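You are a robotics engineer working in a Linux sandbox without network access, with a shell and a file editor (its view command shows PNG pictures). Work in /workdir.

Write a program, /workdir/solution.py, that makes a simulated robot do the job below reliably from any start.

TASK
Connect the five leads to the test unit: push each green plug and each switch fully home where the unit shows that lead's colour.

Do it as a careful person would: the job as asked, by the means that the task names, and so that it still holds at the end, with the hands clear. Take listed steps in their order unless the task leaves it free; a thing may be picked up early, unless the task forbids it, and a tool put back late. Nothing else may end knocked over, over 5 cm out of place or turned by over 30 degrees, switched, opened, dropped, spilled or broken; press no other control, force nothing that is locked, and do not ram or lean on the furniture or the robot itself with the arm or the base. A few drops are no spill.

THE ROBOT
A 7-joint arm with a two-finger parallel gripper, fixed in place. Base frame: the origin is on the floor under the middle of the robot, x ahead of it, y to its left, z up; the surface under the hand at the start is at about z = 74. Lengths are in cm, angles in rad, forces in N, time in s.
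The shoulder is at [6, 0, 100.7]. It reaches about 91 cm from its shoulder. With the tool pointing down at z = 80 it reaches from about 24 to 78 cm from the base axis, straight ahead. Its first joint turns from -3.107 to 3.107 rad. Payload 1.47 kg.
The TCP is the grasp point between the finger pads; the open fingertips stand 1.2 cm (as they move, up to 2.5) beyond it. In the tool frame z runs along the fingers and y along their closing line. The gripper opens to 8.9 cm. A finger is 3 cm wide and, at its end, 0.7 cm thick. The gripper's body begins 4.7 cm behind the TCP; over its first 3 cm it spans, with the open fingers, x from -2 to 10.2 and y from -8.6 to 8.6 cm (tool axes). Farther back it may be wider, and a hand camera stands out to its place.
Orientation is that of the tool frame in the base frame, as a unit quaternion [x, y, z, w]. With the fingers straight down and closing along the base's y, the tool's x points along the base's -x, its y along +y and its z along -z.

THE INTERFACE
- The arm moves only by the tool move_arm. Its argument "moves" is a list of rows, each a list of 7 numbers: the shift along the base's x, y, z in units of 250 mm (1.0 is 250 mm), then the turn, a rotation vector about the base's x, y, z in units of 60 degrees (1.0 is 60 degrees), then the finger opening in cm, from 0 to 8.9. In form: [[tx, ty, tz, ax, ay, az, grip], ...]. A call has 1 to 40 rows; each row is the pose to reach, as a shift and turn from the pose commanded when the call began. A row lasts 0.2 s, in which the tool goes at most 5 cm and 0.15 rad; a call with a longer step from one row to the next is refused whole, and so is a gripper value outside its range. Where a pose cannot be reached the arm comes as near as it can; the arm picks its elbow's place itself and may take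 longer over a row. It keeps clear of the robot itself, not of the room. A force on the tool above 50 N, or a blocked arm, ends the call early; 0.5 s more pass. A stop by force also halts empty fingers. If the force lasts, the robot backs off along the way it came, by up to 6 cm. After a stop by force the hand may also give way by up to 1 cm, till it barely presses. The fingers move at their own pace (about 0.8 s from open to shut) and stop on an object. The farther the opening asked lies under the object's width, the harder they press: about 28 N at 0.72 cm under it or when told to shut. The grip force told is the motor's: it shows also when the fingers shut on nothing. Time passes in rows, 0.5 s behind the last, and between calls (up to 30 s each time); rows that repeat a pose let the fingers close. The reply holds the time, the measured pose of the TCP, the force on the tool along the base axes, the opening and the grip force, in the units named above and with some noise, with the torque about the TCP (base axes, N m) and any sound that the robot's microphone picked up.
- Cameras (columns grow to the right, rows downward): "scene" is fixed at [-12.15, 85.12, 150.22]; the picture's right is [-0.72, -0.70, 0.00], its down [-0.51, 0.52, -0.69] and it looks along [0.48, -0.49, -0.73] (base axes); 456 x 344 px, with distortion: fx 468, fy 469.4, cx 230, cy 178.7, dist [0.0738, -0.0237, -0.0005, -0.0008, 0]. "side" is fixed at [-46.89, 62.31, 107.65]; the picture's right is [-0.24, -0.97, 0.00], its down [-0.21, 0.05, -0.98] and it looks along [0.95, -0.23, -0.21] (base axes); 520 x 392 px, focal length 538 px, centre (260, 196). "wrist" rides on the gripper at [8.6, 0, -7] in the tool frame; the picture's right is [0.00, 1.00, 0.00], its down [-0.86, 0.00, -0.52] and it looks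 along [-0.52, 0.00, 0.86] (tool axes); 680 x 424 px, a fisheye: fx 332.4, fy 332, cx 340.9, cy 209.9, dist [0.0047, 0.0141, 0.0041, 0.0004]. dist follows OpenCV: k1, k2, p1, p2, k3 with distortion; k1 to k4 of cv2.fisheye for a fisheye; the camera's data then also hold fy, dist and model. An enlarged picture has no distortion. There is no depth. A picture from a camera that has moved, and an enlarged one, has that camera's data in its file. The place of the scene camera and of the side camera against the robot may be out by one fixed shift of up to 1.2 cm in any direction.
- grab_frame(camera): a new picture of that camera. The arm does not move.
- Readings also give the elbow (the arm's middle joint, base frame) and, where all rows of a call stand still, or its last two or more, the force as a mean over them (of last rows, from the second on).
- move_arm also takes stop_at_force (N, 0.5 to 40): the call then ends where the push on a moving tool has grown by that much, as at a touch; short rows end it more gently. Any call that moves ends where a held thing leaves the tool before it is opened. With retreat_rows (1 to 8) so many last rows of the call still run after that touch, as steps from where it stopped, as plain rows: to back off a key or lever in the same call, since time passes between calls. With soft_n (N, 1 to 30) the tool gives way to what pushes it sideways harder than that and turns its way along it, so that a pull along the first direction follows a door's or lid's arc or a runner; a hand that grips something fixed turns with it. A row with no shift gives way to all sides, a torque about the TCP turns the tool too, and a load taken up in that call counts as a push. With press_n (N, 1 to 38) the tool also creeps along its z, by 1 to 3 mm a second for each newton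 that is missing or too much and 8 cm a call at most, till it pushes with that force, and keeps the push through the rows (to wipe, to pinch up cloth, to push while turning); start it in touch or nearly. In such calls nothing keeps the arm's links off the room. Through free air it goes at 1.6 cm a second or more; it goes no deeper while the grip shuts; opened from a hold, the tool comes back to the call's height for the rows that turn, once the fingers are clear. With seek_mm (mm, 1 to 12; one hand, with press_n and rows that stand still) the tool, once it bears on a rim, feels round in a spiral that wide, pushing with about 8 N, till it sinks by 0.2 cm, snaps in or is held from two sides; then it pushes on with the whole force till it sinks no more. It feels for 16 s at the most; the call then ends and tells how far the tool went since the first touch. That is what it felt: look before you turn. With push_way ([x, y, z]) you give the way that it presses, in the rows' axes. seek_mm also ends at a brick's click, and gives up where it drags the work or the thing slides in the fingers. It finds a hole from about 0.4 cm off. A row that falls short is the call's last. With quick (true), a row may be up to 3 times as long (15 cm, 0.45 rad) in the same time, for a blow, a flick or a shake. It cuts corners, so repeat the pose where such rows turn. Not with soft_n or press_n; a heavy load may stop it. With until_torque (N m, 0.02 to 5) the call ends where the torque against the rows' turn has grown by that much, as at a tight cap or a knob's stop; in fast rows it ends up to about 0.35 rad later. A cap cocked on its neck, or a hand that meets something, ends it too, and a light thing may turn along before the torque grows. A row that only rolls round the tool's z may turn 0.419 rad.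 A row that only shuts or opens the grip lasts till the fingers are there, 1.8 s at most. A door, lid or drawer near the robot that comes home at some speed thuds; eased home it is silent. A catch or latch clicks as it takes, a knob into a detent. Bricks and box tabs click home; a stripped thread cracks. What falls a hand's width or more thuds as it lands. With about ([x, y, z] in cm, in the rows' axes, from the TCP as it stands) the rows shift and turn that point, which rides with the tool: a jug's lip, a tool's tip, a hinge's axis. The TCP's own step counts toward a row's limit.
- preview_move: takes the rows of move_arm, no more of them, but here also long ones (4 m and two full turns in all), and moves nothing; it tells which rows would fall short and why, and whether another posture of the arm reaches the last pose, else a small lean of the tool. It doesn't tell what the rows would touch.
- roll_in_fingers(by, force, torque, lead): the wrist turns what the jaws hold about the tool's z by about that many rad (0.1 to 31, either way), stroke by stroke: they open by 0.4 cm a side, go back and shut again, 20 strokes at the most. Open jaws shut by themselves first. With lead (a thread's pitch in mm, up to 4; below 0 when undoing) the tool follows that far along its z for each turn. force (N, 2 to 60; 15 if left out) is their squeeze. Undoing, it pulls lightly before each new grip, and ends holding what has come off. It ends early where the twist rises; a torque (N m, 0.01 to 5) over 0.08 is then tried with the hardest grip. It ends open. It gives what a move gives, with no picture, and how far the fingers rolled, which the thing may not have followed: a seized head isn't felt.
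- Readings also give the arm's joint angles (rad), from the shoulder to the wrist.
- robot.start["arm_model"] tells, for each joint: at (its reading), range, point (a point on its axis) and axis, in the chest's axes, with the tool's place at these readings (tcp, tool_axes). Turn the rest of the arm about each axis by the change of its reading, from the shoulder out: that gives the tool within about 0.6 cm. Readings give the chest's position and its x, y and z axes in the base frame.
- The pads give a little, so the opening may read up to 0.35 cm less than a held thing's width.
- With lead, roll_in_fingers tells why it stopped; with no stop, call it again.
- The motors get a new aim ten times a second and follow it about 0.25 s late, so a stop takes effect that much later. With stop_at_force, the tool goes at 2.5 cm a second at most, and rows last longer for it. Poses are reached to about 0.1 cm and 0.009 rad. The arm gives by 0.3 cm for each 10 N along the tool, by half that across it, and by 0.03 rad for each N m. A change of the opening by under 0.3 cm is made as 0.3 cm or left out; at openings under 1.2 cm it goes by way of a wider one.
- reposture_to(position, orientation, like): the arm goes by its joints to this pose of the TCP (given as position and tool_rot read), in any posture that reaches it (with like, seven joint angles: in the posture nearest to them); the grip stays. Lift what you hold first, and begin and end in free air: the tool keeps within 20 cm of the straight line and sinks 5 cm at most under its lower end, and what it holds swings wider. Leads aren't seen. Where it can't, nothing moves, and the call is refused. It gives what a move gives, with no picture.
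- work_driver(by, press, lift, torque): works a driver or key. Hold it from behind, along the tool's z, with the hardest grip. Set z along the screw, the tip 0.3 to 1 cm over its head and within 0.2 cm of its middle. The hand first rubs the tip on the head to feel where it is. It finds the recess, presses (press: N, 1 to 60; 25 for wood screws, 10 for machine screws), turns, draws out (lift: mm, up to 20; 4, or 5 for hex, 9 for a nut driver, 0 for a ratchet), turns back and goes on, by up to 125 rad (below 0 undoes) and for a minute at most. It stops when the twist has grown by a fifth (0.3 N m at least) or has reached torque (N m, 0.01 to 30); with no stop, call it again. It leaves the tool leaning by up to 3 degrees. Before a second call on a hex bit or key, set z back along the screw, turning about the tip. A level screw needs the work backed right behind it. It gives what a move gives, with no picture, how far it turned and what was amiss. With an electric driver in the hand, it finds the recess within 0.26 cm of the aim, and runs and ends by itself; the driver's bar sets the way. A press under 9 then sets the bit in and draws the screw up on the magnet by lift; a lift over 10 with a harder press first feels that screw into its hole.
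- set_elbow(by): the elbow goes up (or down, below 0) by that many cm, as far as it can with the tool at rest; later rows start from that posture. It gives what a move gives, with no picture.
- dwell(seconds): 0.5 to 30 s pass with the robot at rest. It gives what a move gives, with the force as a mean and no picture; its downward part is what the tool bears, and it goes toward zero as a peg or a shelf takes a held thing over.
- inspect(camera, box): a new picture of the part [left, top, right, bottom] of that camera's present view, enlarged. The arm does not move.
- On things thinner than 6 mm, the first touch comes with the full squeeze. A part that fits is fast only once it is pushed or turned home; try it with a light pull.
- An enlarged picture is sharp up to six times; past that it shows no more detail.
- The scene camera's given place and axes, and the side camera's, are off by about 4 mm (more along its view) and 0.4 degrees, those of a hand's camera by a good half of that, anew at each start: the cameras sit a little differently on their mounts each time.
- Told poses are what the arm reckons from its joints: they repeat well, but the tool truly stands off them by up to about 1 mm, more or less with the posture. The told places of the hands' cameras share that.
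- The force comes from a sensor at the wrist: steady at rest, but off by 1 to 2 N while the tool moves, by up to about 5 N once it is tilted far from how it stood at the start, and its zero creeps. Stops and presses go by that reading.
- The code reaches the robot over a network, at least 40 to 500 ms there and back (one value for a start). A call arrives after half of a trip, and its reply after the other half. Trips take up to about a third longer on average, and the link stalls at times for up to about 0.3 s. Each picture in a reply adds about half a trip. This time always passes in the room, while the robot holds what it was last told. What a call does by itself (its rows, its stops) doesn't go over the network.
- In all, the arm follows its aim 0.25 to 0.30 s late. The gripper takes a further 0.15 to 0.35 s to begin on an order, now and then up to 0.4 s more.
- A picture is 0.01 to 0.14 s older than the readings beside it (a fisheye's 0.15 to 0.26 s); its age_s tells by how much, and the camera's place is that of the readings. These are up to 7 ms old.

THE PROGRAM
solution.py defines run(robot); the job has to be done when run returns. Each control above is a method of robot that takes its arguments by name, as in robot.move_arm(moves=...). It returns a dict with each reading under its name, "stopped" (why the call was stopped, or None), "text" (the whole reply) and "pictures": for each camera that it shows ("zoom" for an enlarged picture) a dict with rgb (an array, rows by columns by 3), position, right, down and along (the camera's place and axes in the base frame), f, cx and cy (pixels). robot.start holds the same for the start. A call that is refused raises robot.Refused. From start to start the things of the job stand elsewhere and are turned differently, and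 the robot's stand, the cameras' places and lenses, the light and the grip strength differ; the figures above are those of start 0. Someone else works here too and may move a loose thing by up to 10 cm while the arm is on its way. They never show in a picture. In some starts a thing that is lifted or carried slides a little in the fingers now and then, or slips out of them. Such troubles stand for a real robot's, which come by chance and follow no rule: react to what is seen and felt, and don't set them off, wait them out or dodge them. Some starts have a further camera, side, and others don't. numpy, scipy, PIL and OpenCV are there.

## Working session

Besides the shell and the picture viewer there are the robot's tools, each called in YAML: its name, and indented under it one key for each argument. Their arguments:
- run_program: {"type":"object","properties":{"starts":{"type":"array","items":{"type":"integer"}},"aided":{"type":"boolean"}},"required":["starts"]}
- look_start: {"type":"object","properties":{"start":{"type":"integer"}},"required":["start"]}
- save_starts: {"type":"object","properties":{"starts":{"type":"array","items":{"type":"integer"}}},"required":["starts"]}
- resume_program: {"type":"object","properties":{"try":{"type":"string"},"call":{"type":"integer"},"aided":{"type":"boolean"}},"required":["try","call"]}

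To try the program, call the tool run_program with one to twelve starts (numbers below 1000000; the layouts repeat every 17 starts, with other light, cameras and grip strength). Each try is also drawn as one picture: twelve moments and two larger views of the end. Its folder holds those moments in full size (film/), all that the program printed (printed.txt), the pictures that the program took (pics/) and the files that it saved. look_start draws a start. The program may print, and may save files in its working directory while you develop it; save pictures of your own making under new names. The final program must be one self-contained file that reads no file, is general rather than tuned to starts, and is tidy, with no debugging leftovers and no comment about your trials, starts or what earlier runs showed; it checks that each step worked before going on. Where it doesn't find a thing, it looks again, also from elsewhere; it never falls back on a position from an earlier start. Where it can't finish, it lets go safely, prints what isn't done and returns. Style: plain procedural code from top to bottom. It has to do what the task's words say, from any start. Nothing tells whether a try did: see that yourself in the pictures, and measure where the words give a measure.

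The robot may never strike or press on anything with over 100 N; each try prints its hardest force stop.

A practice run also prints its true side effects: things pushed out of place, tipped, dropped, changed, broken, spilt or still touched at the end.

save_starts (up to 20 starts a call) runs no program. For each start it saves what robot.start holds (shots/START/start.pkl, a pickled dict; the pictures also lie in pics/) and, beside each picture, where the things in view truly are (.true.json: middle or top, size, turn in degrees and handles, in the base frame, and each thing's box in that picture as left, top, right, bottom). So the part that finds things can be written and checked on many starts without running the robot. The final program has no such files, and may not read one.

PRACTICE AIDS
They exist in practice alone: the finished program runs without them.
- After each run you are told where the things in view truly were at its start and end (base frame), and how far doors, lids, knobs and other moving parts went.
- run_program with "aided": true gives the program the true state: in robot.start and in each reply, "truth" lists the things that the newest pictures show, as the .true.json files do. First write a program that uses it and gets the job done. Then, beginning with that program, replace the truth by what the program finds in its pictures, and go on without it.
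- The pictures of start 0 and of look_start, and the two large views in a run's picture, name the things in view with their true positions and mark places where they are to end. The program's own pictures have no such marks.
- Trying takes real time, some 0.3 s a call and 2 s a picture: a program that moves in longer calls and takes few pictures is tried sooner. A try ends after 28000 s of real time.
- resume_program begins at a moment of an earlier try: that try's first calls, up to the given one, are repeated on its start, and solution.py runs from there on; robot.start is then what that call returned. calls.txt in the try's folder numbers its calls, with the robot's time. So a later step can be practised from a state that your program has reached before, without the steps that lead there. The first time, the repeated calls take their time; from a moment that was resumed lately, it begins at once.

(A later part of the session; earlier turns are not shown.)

View /workdir/tmp/m_wrist0.png

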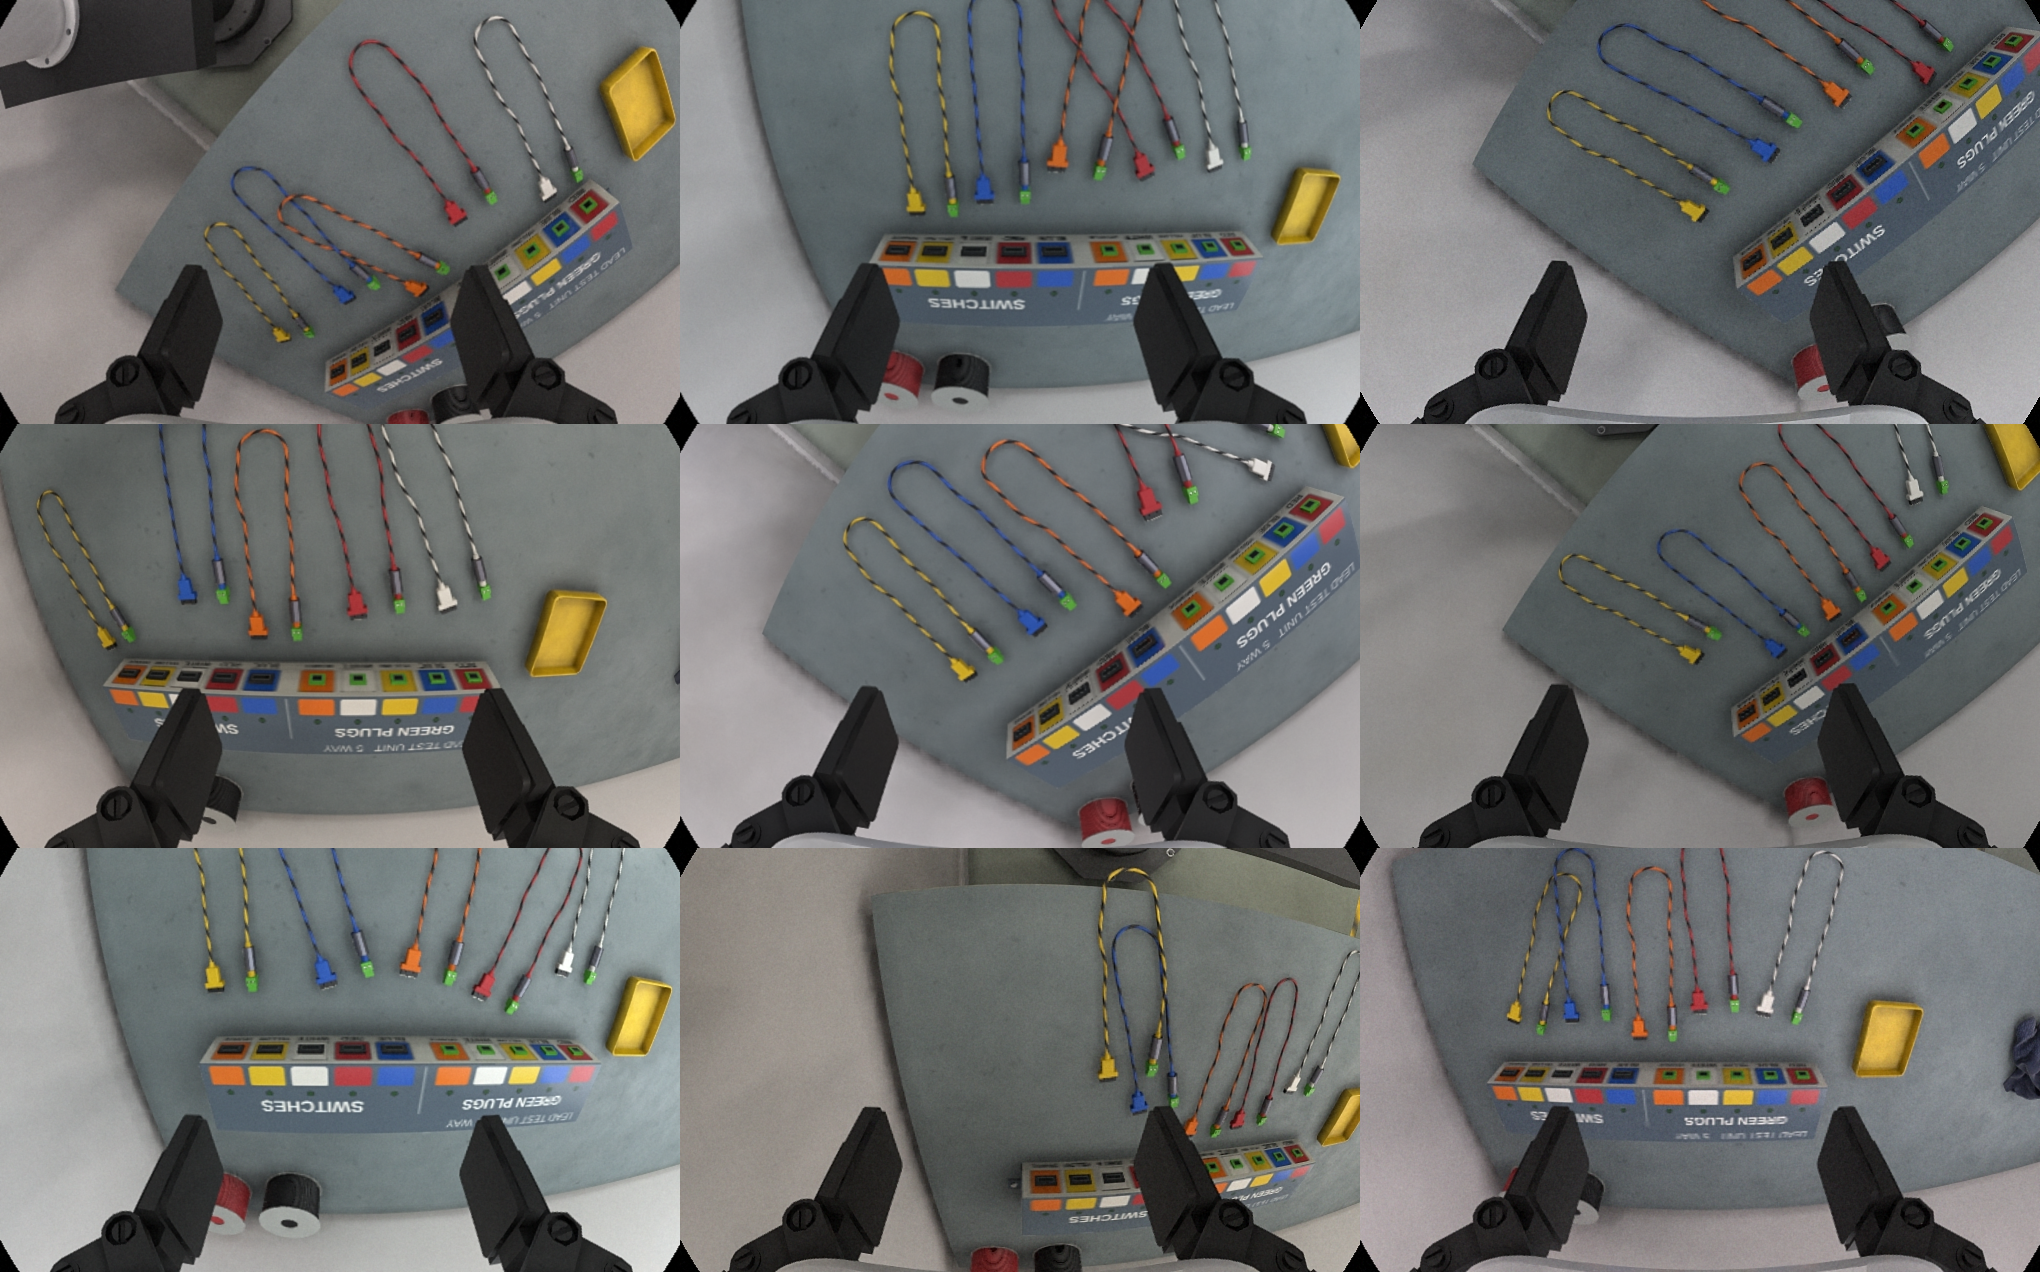

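View /workdir/tmp/m_wrist1.png

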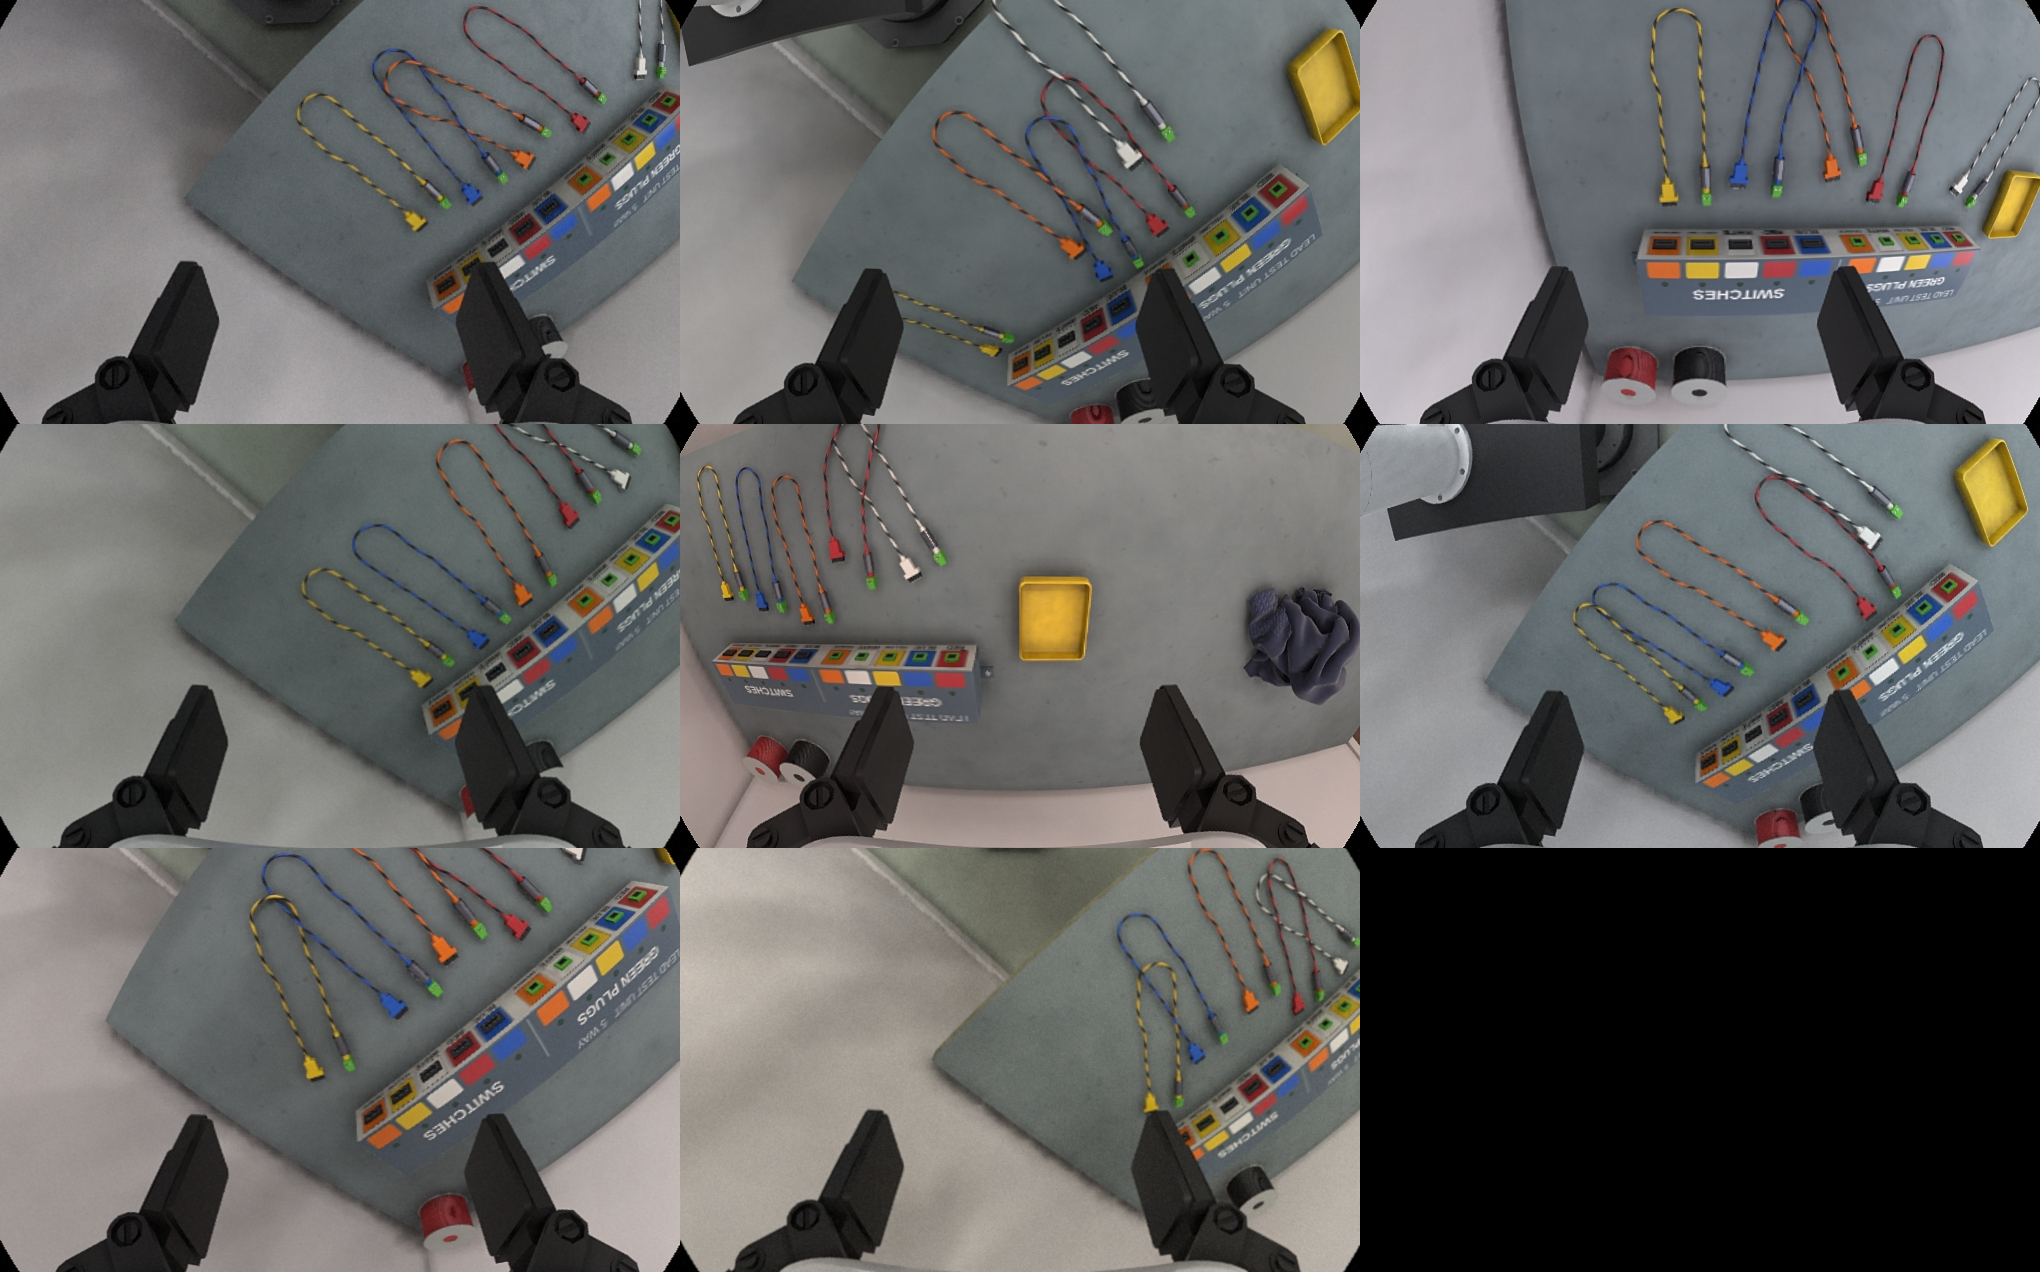

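View /workdir/tmp/m_scene0.png

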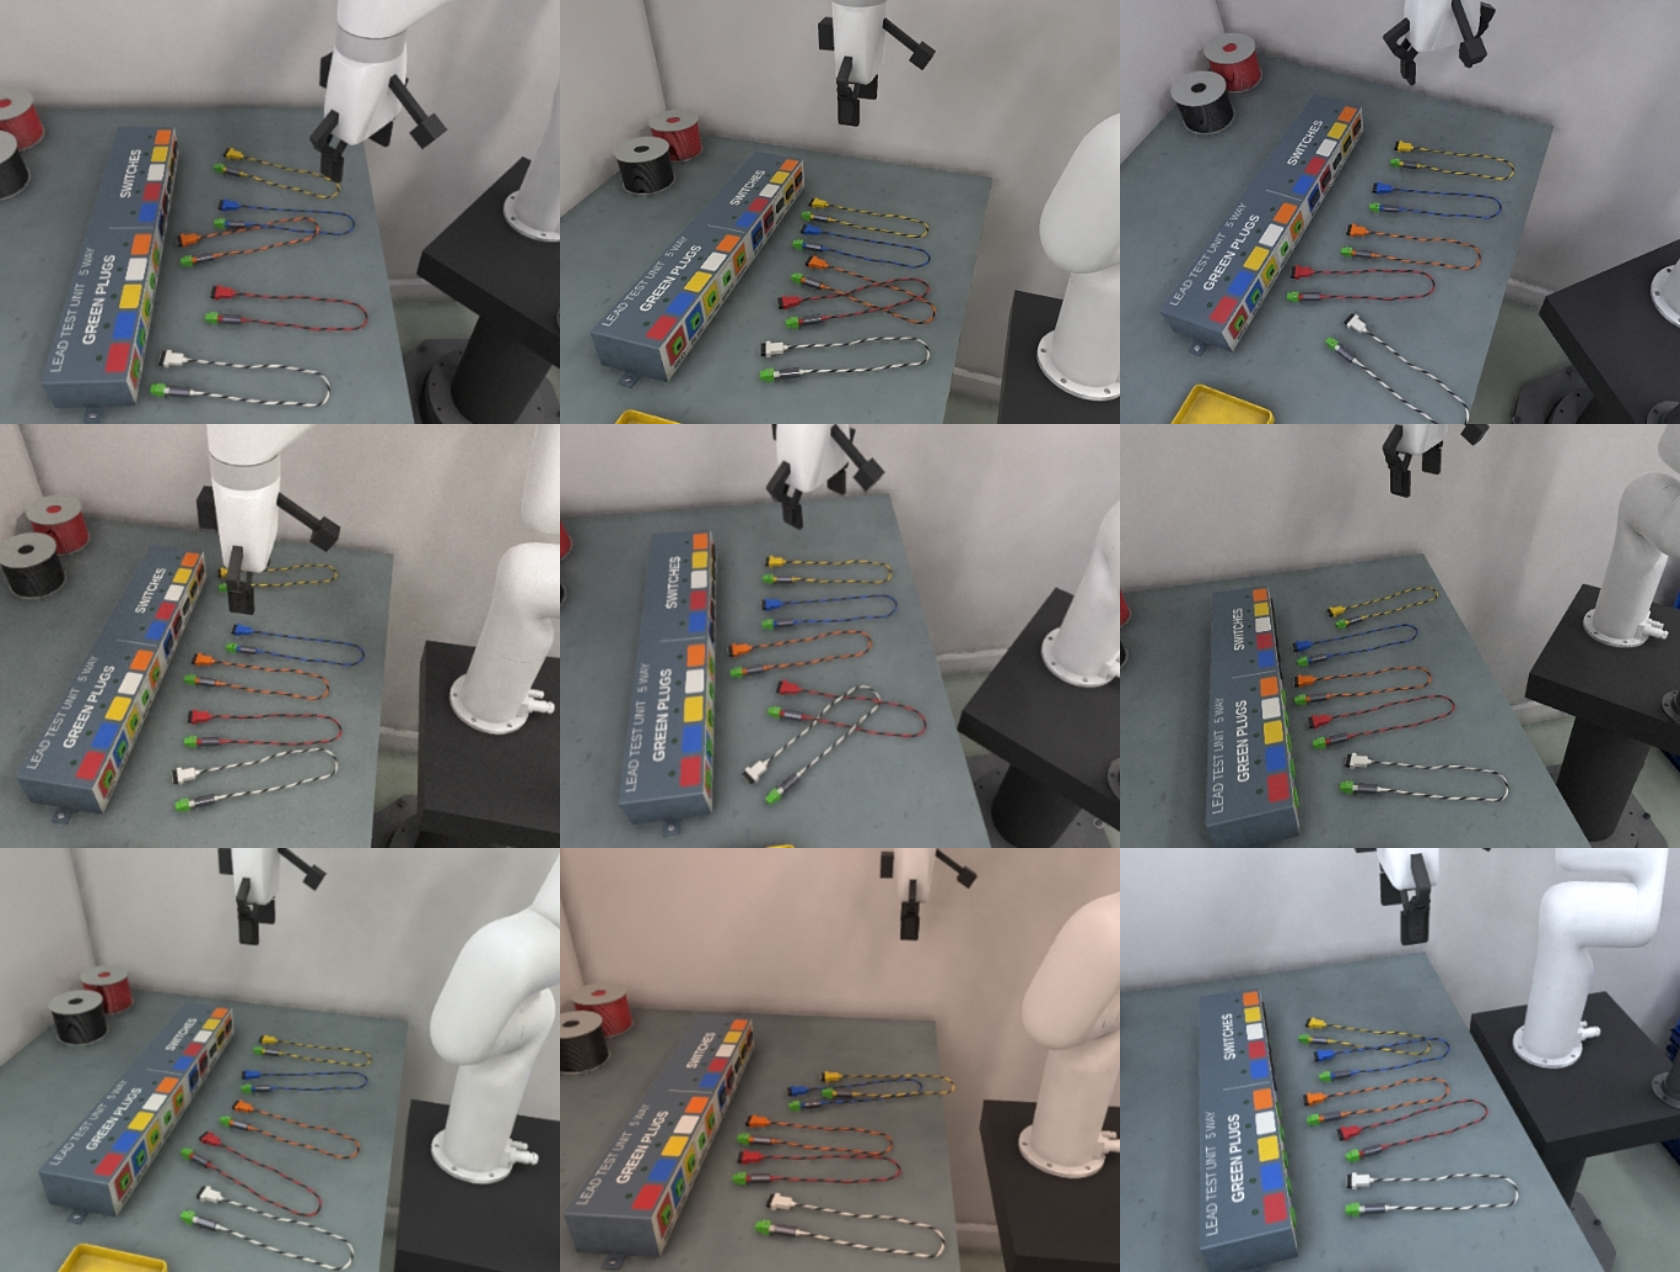

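```bash
cd /workdir && cat > lib0.py <<'EOF'
import numpy as np, cv2, pickle, math
from scipy.spatial.transform import Rotation as Rot

def tool_R(yaw, pitch=0.0):
    """Tool pointing down; -x of the tool points along heading yaw; pitch leans the fingers toward the heading."""
    R0 = np.array([[-1., 0, 0], [0, 1, 0], [0, 0, -1]])
    return Rot.from_euler('z', yaw).as_matrix() @ Rot.from_euler('y', -pitch).as_matrix() @ R0

class Arm:
    def __init__(s, robot):
        s.r = robot; s.last = robot.start
        s.p = np.array(robot.start['position'], float)
        s.R = Rot.from_quat(robot.start['tool_rot']).as_matrix()
        s.g = 8.9
    def go(s, p=None, R=None, g=None, step=4.0, hold=1, **kw):
        p = s.p if p is None else np.array(p, float); R = s.R if R is None else R
        g = s.g if g is None else g
        d = p - s.p; w = Rot.from_matrix(R @ s.R.T).as_rotvec()
        n = int(max(1, math.ceil(np.linalg.norm(d) / step), math.ceil(np.linalg.norm(w) / 0.13)))
        rows = [list(d * k / n / 25) + list(w * k / n / (math.pi / 3)) + [g] for k in range(1, n + 1)]
        rows += [rows[-1]] * hold
        s.last = s.r.move_arm(moves=[[float(v) for v in r] for r in rows], **kw)
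        s.p, s.R, s.g = p, R, g
        return s.last
EOF
cat lib0.py > solution.py; cat >> solution.py <<'EOF'

def run(robot):
    a = Arm(robot)
    print(robot.start.get('truth'))
    out = []
    r = a.go([50, 5, 95], tool_R(0))
    print(r['text']); print(r['pictures'].keys()); out.append(r)
    r = a.go([57, 8, 82], tool_R(0, 0.0)); print(r['text']); out.append(r)
    r = robot.inspect(camera='wrist', box=[240, 100, 440, 260]); print(r['text']); out.append(r)
    print({k: (v if k != 'rgb' else v.shape) for k, v in r['pictures']['zoom'].items()})
    r = a.go([55, 8, 80], tool_R(0, 0.5)); print(r['text']); out.append(r)
    r = robot.inspect(camera='wrist', box=[240, 100, 440, 260]); out.append(r)
    r = a.go([55, -8, 80], tool_R(0, 0.5)); print(r['text']); out.append(r)
    r = robot.inspect(camera='wrist', box=[240, 100, 440, 260]); out.append(r)
    r = a.go([55.0, 2.5, 80], tool_R(0, 0.0)); print(r['text']); out.append(r)
    r = robot.inspect(camera='wrist', box=[240, 100, 440, 260]); out.append(r)
    pickle.dump(out, open('out.pkl', 'wb'))
EOF
```

```text
(no output)
```

run_program:
  starts: [3]
  aided: true

```text
start 3: the program ran to its end; ended at 10 s after 9 calls; force stops 0; side effects: none; picture: runs/002_start3/film.png
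truly, at the start (base frame, cm): white test lead middle [38.7, 19.7, 74.3]; white lead plug middle [48.7, 27.1, 74.7], turned -66.0 degrees; white lead switch middle [51.8, 22.9, 74.5], turned -66.0 degrees; red test lead middle [39.3, 11.8, 74.3]; red lead plug middle [50.7, 16.9, 74.7], turned -78.0 degrees; red lead switch middle [52.7, 12.2, 74.5], turned -78.0 degrees; orange test lead middle [42.3, 2.1, 74.3]; orange lead plug middle [54.5, 5.0, 74.7], turned -89.0 degrees; orange lead switch middle [55.7, 0.0, 74.5], turned -89.0 degrees; blue test lead middle [37.2, -6.7, 74.3]; blue lead plug middle [49.3, -3.8, 74.7], turned -88.0 degrees; blue lead switch middle [50.5, -8.7, 74.5], turned -88.0 degrees; yellow test lead middle [44.3, -26.8, 74.3]; yellow lead plug middle [55.0, -20.4, 74.7], turned -71.0 degrees; yellow lead switch middle [57.6, -24.8, 74.5], turned -71.0 degrees; yellow tray middle [56.5, 42.5, 75.2], turned -90.0 degrees
truly, at the end (base frame, cm): white test lead middle [38.7, 19.7, 74.3]; white lead plug middle [48.7, 27.1, 74.7], turned -66.0 degrees; white lead switch middle [51.8, 22.9, 74.5], turned -66.0 degrees; red test lead middle [39.3, 11.8, 74.3]; red lead plug middle [50.7, 16.9, 74.7], turned -78.0 degrees; red lead switch middle [52.7, 12.2, 74.5], turned -78.0 degrees; orange test lead middle [42.3, 2.1, 74.3]; orange lead plug middle [54.5, 5.0, 74.7], turned -89.0 degrees; orange lead switch middle [55.7, 0.0, 74.5], turned -89.0 degrees; blue test lead middle [37.2, -6.7, 74.3]; blue lead plug middle [49.3, -3.8, 74.7], turned -88.0 degrees; blue lead switch middle [50.5, -8.7, 74.5], turned -88.0 degrees; yellow test lead middle [44.3, -26.8, 74.3]; yellow lead plug middle [55.0, -20.4, 74.7], turned -71.0 degrees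; yellow lead switch middle [57.6, -24.8, 74.5], turned -71.0 degrees; yellow tray middle [56.5, 42.5, 75.2], turned -90.0 degrees
t_top_z': [74.0, 76.5]}]
time_s: 1.5
position: [49.94, 4.93, 94.97]
tool_rot: [0.0, 1.0, 0.0, -0.001]
wrist_force: [-0.1, -0.1, -0.2]
torque: [0.01, -0.01, 0.01]
gripper_width: 8.88
grip_force: 0.0
joint angles: [1.691, -0.63, -1.363, 2.129, -0.654, 1.239, -2.522]
elbow: [13.1, -15.6, 125.01]
joints allow a turn about the tool's z of: [5.934, -0.698]
chest position: [0.01, 0.01, 100.71]
chest axes: [[1.0, 0.0, 0.0], [0.0, 1.0, 0.0], [0.0, 0.0, 1.0]]
dict_keys([])
time_s: 3.2
position: [56.96, 7.97, 81.95]
tool_rot: [0.0, 1.0, 0.0, 0.0]
wrist_force: [0.2, 0.0, 0.4]
torque: [-0.03, 0.01, 0.0]
gripper_width: 8.88
grip_force: 0.1
joint angles: [2.255, -0.777, -1.948, 1.981, -0.869, 1.023, -2.412]
elbow: [23.59, -13.9, 120.2]
joints allow a turn about the tool's z of: [5.934, -0.698]
chest position: [0.01, 0.01, 100.71]
chest axes: [[1.0, 0.0, 0.0], [0.0, 1.0, 0.0], [0.0, 0.0, 1.0]]
3.18 times; it has an f, cx and cy of its own
{'position': array([48.36,  8.02, 88.99]), 'right': array([ 0.e+00,  1.e+00, -4.e-04]), 'down': array([8.563e-01, 2.000e-04, 5.165e-01]), 'along': array([ 5.165e-01, -4.000e-04, -8.563e-01]), 'f': 1055.5, 'cx': 343.2, 'cy': 444.3, 'age_s': 0.221, 'rgb': (680, 680, 3)}
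time_s: 5.2
position: [54.98, 7.96, 80.0]
tool_rot: [-0.001, 0.969, 0.0, 0.249]
wrist_force: [0.3, -0.8, 0.4]
torque: [0.1, 0.07, 0.07]
gripper_width: 8.88
grip_force: 0.1
joint angles: [2.185, -0.504, -2.107, 2.36, -1.667, 0.382, -1.67]
elbow: [19.21, -10.91, 125.09]
joints allow a turn about the tool's z of: [4.712, -1.396]
chest position: [0.01, 0.01, 100.71]
chest axes: [[1.0, 0.0, 0.0], [0.0, 1.0, 0.0], [0.0, 0.0, 1.0]]
time_s: 7.3
position: [54.98, -8.04, 80.02]
tool_rot: [0.0, 0.969, 0.0, 0.249]
wrist_force: [-0.2, -0.9, 0.3]
torque: [0.1, 0.0, 0.07]
gripper_width: 8.88
grip_force: 0.1
joint angles: [1.864, -0.51, -2.217, 2.354, -1.562, 0.161, -2.131]
elbow: [14.92, -15.1, 124.71]
joints allow a turn about the tool's z of: [6.283, -0.873]
chest position: [0.01, 0.01, 100.71]
chest axes: [[1.0, -0.0001, 0.0], [0.0001, 1.0, 0.0], [0.0, 0.0, 1.0]]
time_s: 9.4
position: [55.03, 2.51, 80.04]
tool_rot: [-0.001, 1.0, -0.002, 0.001]
wrist_force: [0.1, -0.2, 0.1]
torque: [0.03, 0.01, -0.02]
gripper_width: 8.88
grip_force: 0.1
joint angles: [2.14, -0.688, -2.011, 2.1, -0.829, 0.899, -2.524]
elbow: [21.0, -14.51, 121.9]
joints allow a turn about the tool's z of: [6.109, -0.698]
chest position: [0.01, 0.01, 100.71]
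chest axes: [[1.0, 0.0, 0.0], [0.0, 1.0, 0.0], [0.0, 0.0, 1.0]]
```

```bash
cd /workdir; find runs/002_start3 | head -50; cat runs/002_start3/calls.txt; head -c 3000 runs/002_start3/printed.txt; cat runs/002_start3/pics/*zoom*.json
```

```text
runs/002_start3
runs/002_start3/film
runs/002_start3/film/04_5s.png
runs/002_start3/film/05_5s.png
runs/002_start3/film/03_5s.png
runs/002_start3/film/01_0s.png
runs/002_start3/film/11_10s.png
runs/002_start3/film/10_10s.png
runs/002_start3/film/08_5s.png
runs/002_start3/film/02_0s.png
runs/002_start3/film/07_5s.png
runs/002_start3/film/00_0s.png
runs/002_start3/film/09_10s.png
runs/002_start3/film/06_5s.png
runs/002_start3/calls.txt
runs/002_start3/solution.py
runs/002_start3/printed.txt
runs/002_start3/pics
runs/002_start3/pics/008_zoom.png
runs/002_start3/pics/000_scene.png
runs/002_start3/pics/003_zoom.json
runs/002_start3/pics/000_wrist.json
runs/002_start3/pics/000_scene.json
runs/002_start3/pics/010_zoom.json
runs/002_start3/pics/008_zoom.json
runs/002_start3/pics/000_wrist.png
runs/002_start3/pics/006_zoom.json
runs/002_start3/pics/006_zoom.png
runs/002_start3/pics/000_side.json
runs/002_start3/pics/010_zoom.png
runs/002_start3/pics/003_zoom.png
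runs/002_start3/pics/000_side.png
runs/002_start3/out.pkl
runs/002_start3/film.png
1 1.5 s move_arm
2 3.2 s move_arm
3 3.4 s inspect
4 5.2 s move_arm
5 5.4 s inspect
6 7.3 s move_arm
7 7.5 s inspect
8 9.4 s move_arm
9 9.6 s inspect
[{'name': 'white test lead', 'centre': [38.7, 19.7, 74.3], 'corners': [[29.6, 17.7, 74.2], [31.6, 14.5, 74.2], [50.1, 22.2, 74.5], [46.1, 25.9, 74.7]], 'top_z': 74.7}, {'name': 'white lead plug', 'centre': [48.7, 27.1, 74.7], 'size': [1.4, 1.4, 6.1], 'yaw': -66.0, 'tilt': 90, 'foot_top_z': [74.0, 75.4]}, {'name': 'white lead switch', 'centre': [51.8, 22.9, 74.5], 'size': [2.4, 1.0, 4.0], 'yaw': -66.0, 'tilt': 90, 'foot_top_z': [74.0, 75.0]}, {'name': 'red test lead', 'centre': [39.3, 11.8, 74.3], 'corners': [[30.0, 11.8, 74.2], [30.6, 8.7, 74.2], [51.0, 11.8, 74.5], [47.9, 16.3, 74.7]], 'top_z': 74.7}, {'name': 'red lead plug', 'centre': [50.7, 16.9, 74.7], 'size': [1.4, 1.4, 6.1], 'yaw': -78.0, 'tilt': 90, 'foot_top_z': [74.0, 75.4]}, {'name': 'red lead switch', 'centre': [52.7, 12.2, 74.5], 'size': [2.4, 1.0, 4.0], 'yaw': -78.0, 'tilt': 90, 'foot_top_z': [74.0, 75.0]}, {'name': 'orange test lead', 'centre': [42.3, 2.1, 74.3], 'corners': [[33.8, 4.3, 74.2], [33.8, 0.0, 74.2], [53.8, 0.0, 74.5], [51.6, 4.9, 74.7]], 'top_z': 74.7}, {'name': 'orange lead plug', 'centre': [54.5, 5.0, 74.7], 'size': [1.4, 1.4, 6.1], 'yaw': -89.0, 'tilt': 90, 'foot_top_z': [74.0, 75.4]}, {'name': 'orange lead switch', 'centre': [55.7, 0.0, 74.5], 'size': [2.4, 1.0, 4.0], 'yaw': -89.0, 'tilt': 90, 'foot_top_z': [74.0, 75.0]}, {'name': 'blue test lead', 'centre': [37.2, -6.7, 74.3], 'corners': [[28.1, -5.1, 74.2], [27.9, -8.3, 74.2], [48.7, -8.8, 74.5], [46.4, -3.8, 74.7]], 'top_z': 74.7}, {'name': 'blue lead plug', 'centre': [49.3, -3.8, 74.7], 'size': [1.4, 1.4, 6.1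], 'yaw': -88.0, 'tilt': 90, 'foot_top_z': [74.0, 75.4]}, {'name': 'blue lead switch', 'centre': [50.5, -8.7, 74.5], 'size': [2.4, 1.0, 4.0], 'yaw': -88.0, 'tilt': 90, 'foot_top_z': [74.0, 75.0]}, {'name': 'yellow test lead', 'centre': [44.3, -26.8, 74.3], 'corners': [[35.5, -27.2, 74.2], [36.8, -31.4, 74.2], [55.9, -25.4, 74.5], [52.3, -21.3, 74.7]], 'top_z': 74.7}, {'name': 'yellow lead plug', 'centre': [55.0, -20.4, 74.7], 'size': [1.4, 1.4, 6.1], 'yaw': -71.0, 'tilt': 90, 'foot_top_z': [74.0, 75.4]}, {'name': 'yellow lead switch', 'centre': [57.6, -24.8, 74.5], 'size': [2.4, 1.0, 4.0], 'yaw': -71.0, 'tilt': 90, 'foot_top_z': [74.0, 75.0]}, {'name': 'yellow tray', 'centre': [56.5, 42.5, 75.2], 'size': [10.0, 13.0, 2.5], 'yaw': -90.0, 'tilt': 0, 'foot_top_z': [74.0, 76.5]}]
time_s: 1.5
position: [49.94, 4.93, 94.97]
tool_rot: [0.0, 1.0, 0.0, -0.001]
wrist_force: [-0.1, -0.1, -0.2]
torque: [0.01, -0.01, 0.01]
gripper_width: 8.88
grip_force: 0.0
joint angles: [1.691, -0.63, -1.363, 2.129, -0.654, 1.239, -2.522]
elbow: [13.1, -15.6, 125.01]
joints allow a turn about the tool's z of: [5.934, -0.698]
chest position: [0.01, 0.01, 100.71]
chest axes: [[1.0, 0.0, 0.0], [0.0, 1.0, 0.0], [0.0, 0.0, 1.0]]
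dict_keys([])
time_s: 3.2
position: [56.96, 7.97, 81.95]
tool_rot: [0.0, 1.0, 0.0, 0.0]
wrist_force: [0.2, 0.0, 0.4]
torque: [-0.03, 0.01, 0.0]
gripper_width: 8.88
grip_force: 0.1
joint angles: [2.255, -0.777, -1.9{"position": [48.36, 8.02, 88.99], "right": [0.0, 1.0, -0.0004], "down": [0.8563, 0.0002, 0.5165], "along": [0.5165, -0.0004, -0.8563], "f": 1055.5, "cx": 343.2, "cy": 444.3, "age_s": 0.221}{"position": [44.09, 8.02, 82.0], "right": [-0.0009, 1.0, -0.001], "down": [0.5016, 0.0013, 0.8651], "along": [0.8651, 0.0003, -0.5016], "f": 1055.5, "cx": 343.2, "cy": 444.3, "age_s": 0.227}{"position": [44.06, -7.98, 82.03], "right": [-0.0005, 1.0, -0.0009], "down": [0.5018, 0.001, 0.865], "along": [0.865, 0.0, -0.5018], "f": 1055.5, "cx": 343.2, "cy": 444.3, "age_s": 0.223}{"position": [46.43, 2.6, 87.02], "right": [-0.0008, 1.0, -0.0036], "down": [0.8551, 0.0026, 0.5184], "along": [0.5184, -0.0026, -0.8551], "f": 1055.5, "cx": 343.2, "cy": 444.3, "age_s": 0.225}
```

```bash
cd /workdir && python3 -c "
import cv2,numpy as np
ims=[cv2.imread(f'runs/002_start3/pics/{n}_zoom.png') for n in ['003','006','008','010']]
cv2.imwrite('tmp/a.png',np.vstack([np.hstack(ims[:2]),np.hstack(ims[2:])]))"
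```

```text
(no output)
```

View /workdir/tmp/a.png

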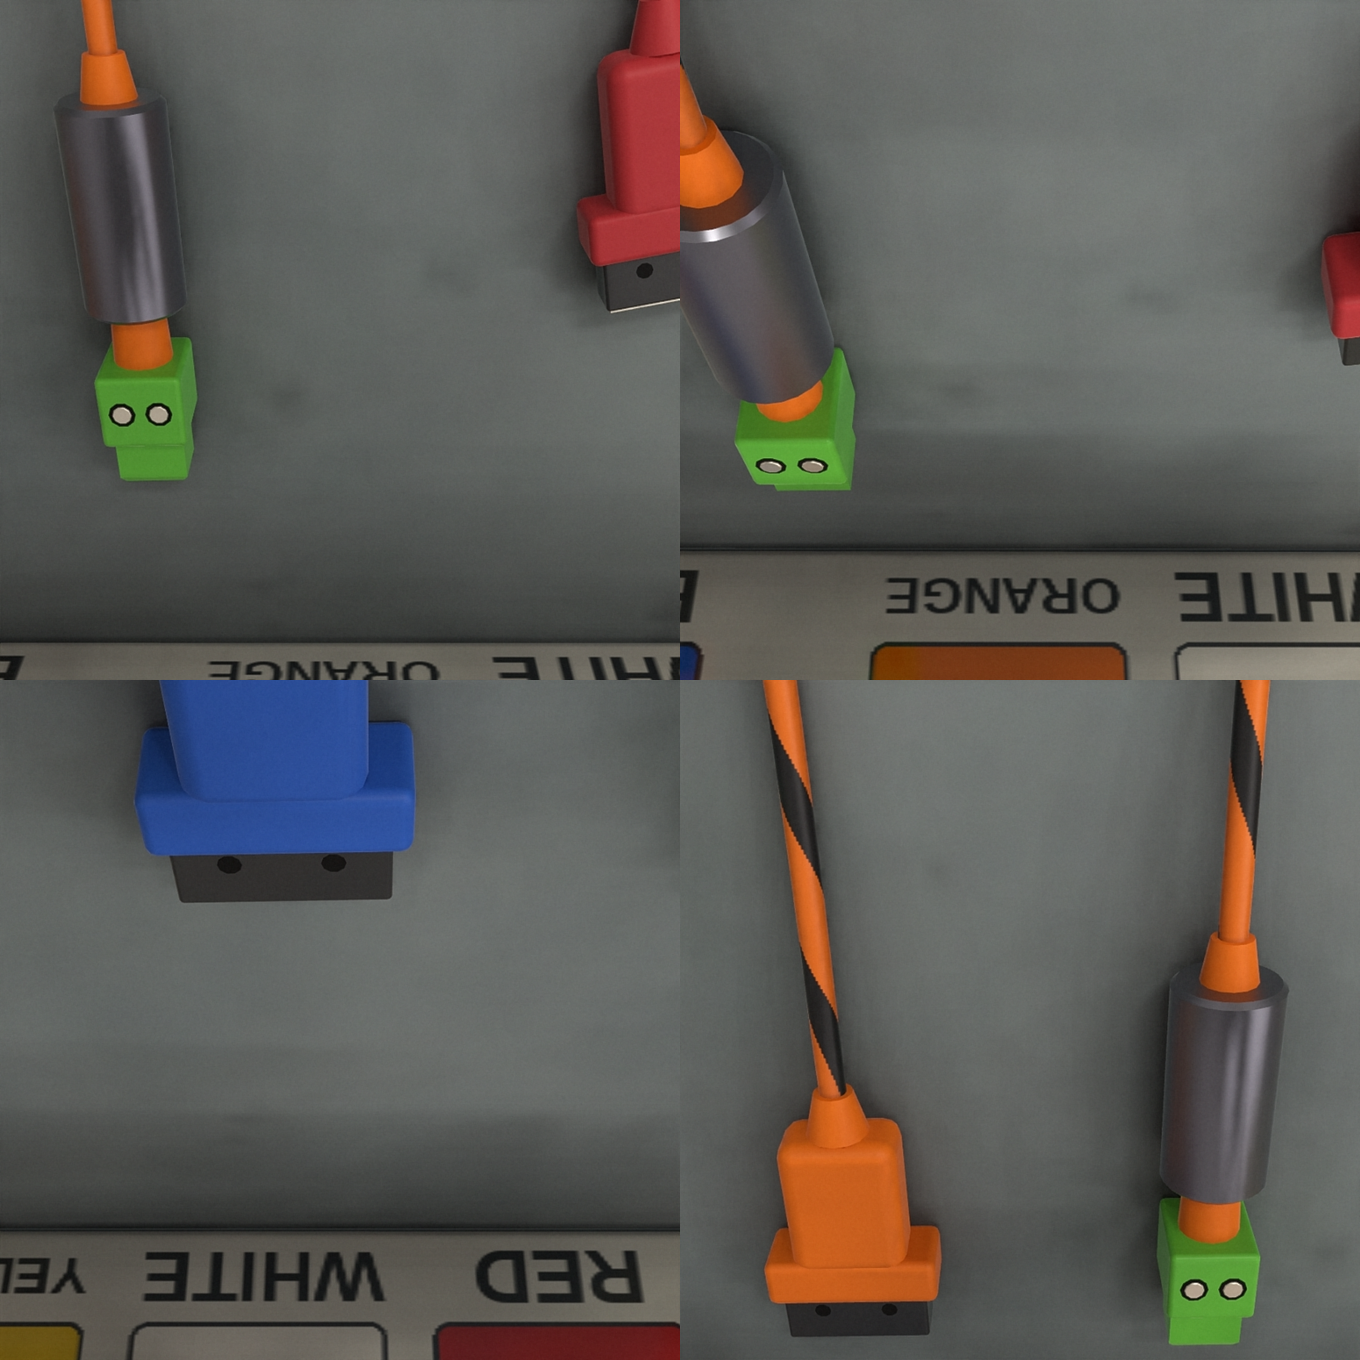

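View /workdir/runs/002_start3/film.png

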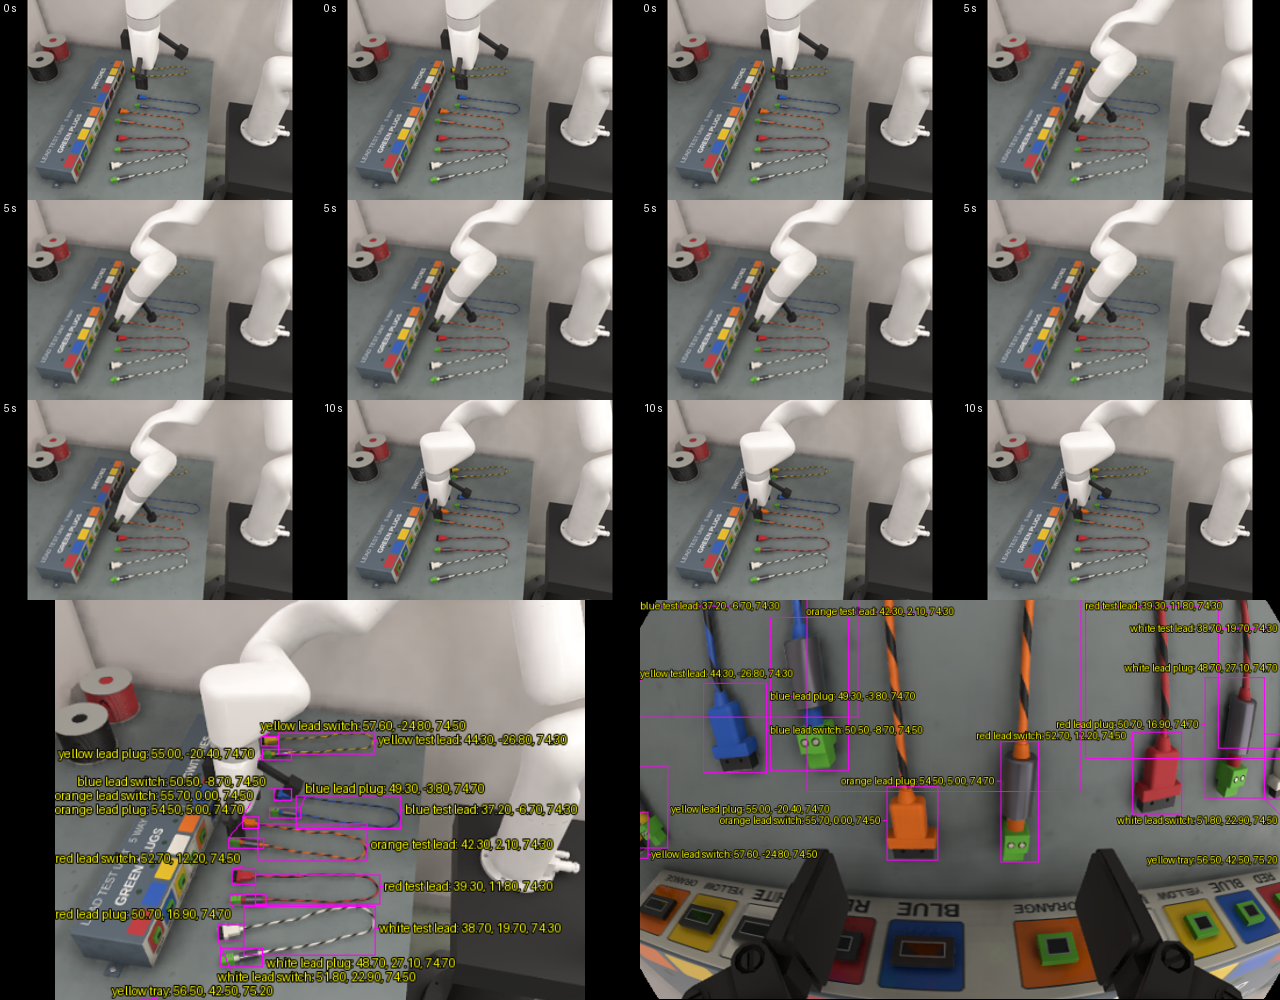

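```bash
cd /workdir && cat >> lib0.py <<'EOF'

def project(pic, P):
    P = np.atleast_2d(np.asarray(P, float)) - pic['position']
    x, y, z = P @ pic['right'], P @ pic['down'], P @ pic['along']
    m = pic.get('model')
    if m == 'fisheye':
        r = np.hypot(x, y) + 1e-12; t = np.arctan2(r, z); k = pic['dist']
        s = t * (1 + k[0]*t**2 + k[1]*t**4 + k[2]*t**6 + k[3]*t**8) / r
        a, b = x * s, y * s
    elif m == 'radial':
        a, b = x / z, y / z; k = pic['dist']; r2 = a*a + b*b
        s = 1 + k[0]*r2 + k[1]*r2*r2
        a, b = a*s + 2*k[2]*a*b + k[3]*(r2 + 2*a*a), b*s + k[2]*(r2 + 2*b*b) + 2*k[3]*a*b
    else:
        a, b = x / z, y / z
    return np.stack([pic['f'] * a + pic['cx'], pic.get('fy', pic['f']) * b + pic['cy']], -1)

def zoom_at(robot, wrist, P, half):
    u, v = project(wrist, P)[0]
    box = [int(round(c)) for c in (u - half, v - half, u + half, v + half)]
    return robot.inspect(camera='wrist', box=box)
EOF
cat lib0.py > solution.py; cat >> solution.py <<'EOF'

def run(robot):
    a = Arm(robot)
    out = []
    def shot(p, R, targets):
        r = a.go(p, R, hold=3); print(r['position'], r['stopped'], r['joint angles'])
        r = robot.grab_frame(camera='wrist'); out.append(r); w = r['pictures']['wrist']
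        print(w['position'], w['age_s'])
        for P, h in targets:
            try:
                r = zoom_at(robot, w, P, h); out.append(r); print(r['text'], {k: v for k, v in r['pictures']['zoom'].items() if k != 'rgb'})
            except robot.Refused as e:
                print('refused', e)
    shot([50, 5, 95], tool_R(0), [])
    shot([58, 4, 82], tool_R(0, 0.65), [([61.7, 7.5, 77.5], 55), ([61.7, 1, 77.5], 55)])
    shot([58, 4, 82], tool_R(0.6, 0.5), [([61.7, 7.5, 77.5], 55), ([61.7, 1, 77.5], 55)])
    shot([54, 4, 84], tool_R(0, 0.0), [])
    shot([54.5, 8, 81], tool_R(1.4, 0.5), [([54.5, 5, 74.7], 90), ([55.7, 0, 74.5], 70), ([61.5, 7.5, 77.5], 55)])
    shot([54.5, 3, 81], tool_R(0, 0.0), [])
    shot([59, 5, 83], tool_R(0, -0.55), [([54.5, 5, 74.7], 90), ([55.7, 0, 74.5], 70)])
    pickle.dump(out, open('out.pkl', 'wb'))
EOF
```

```text
(no output)
```

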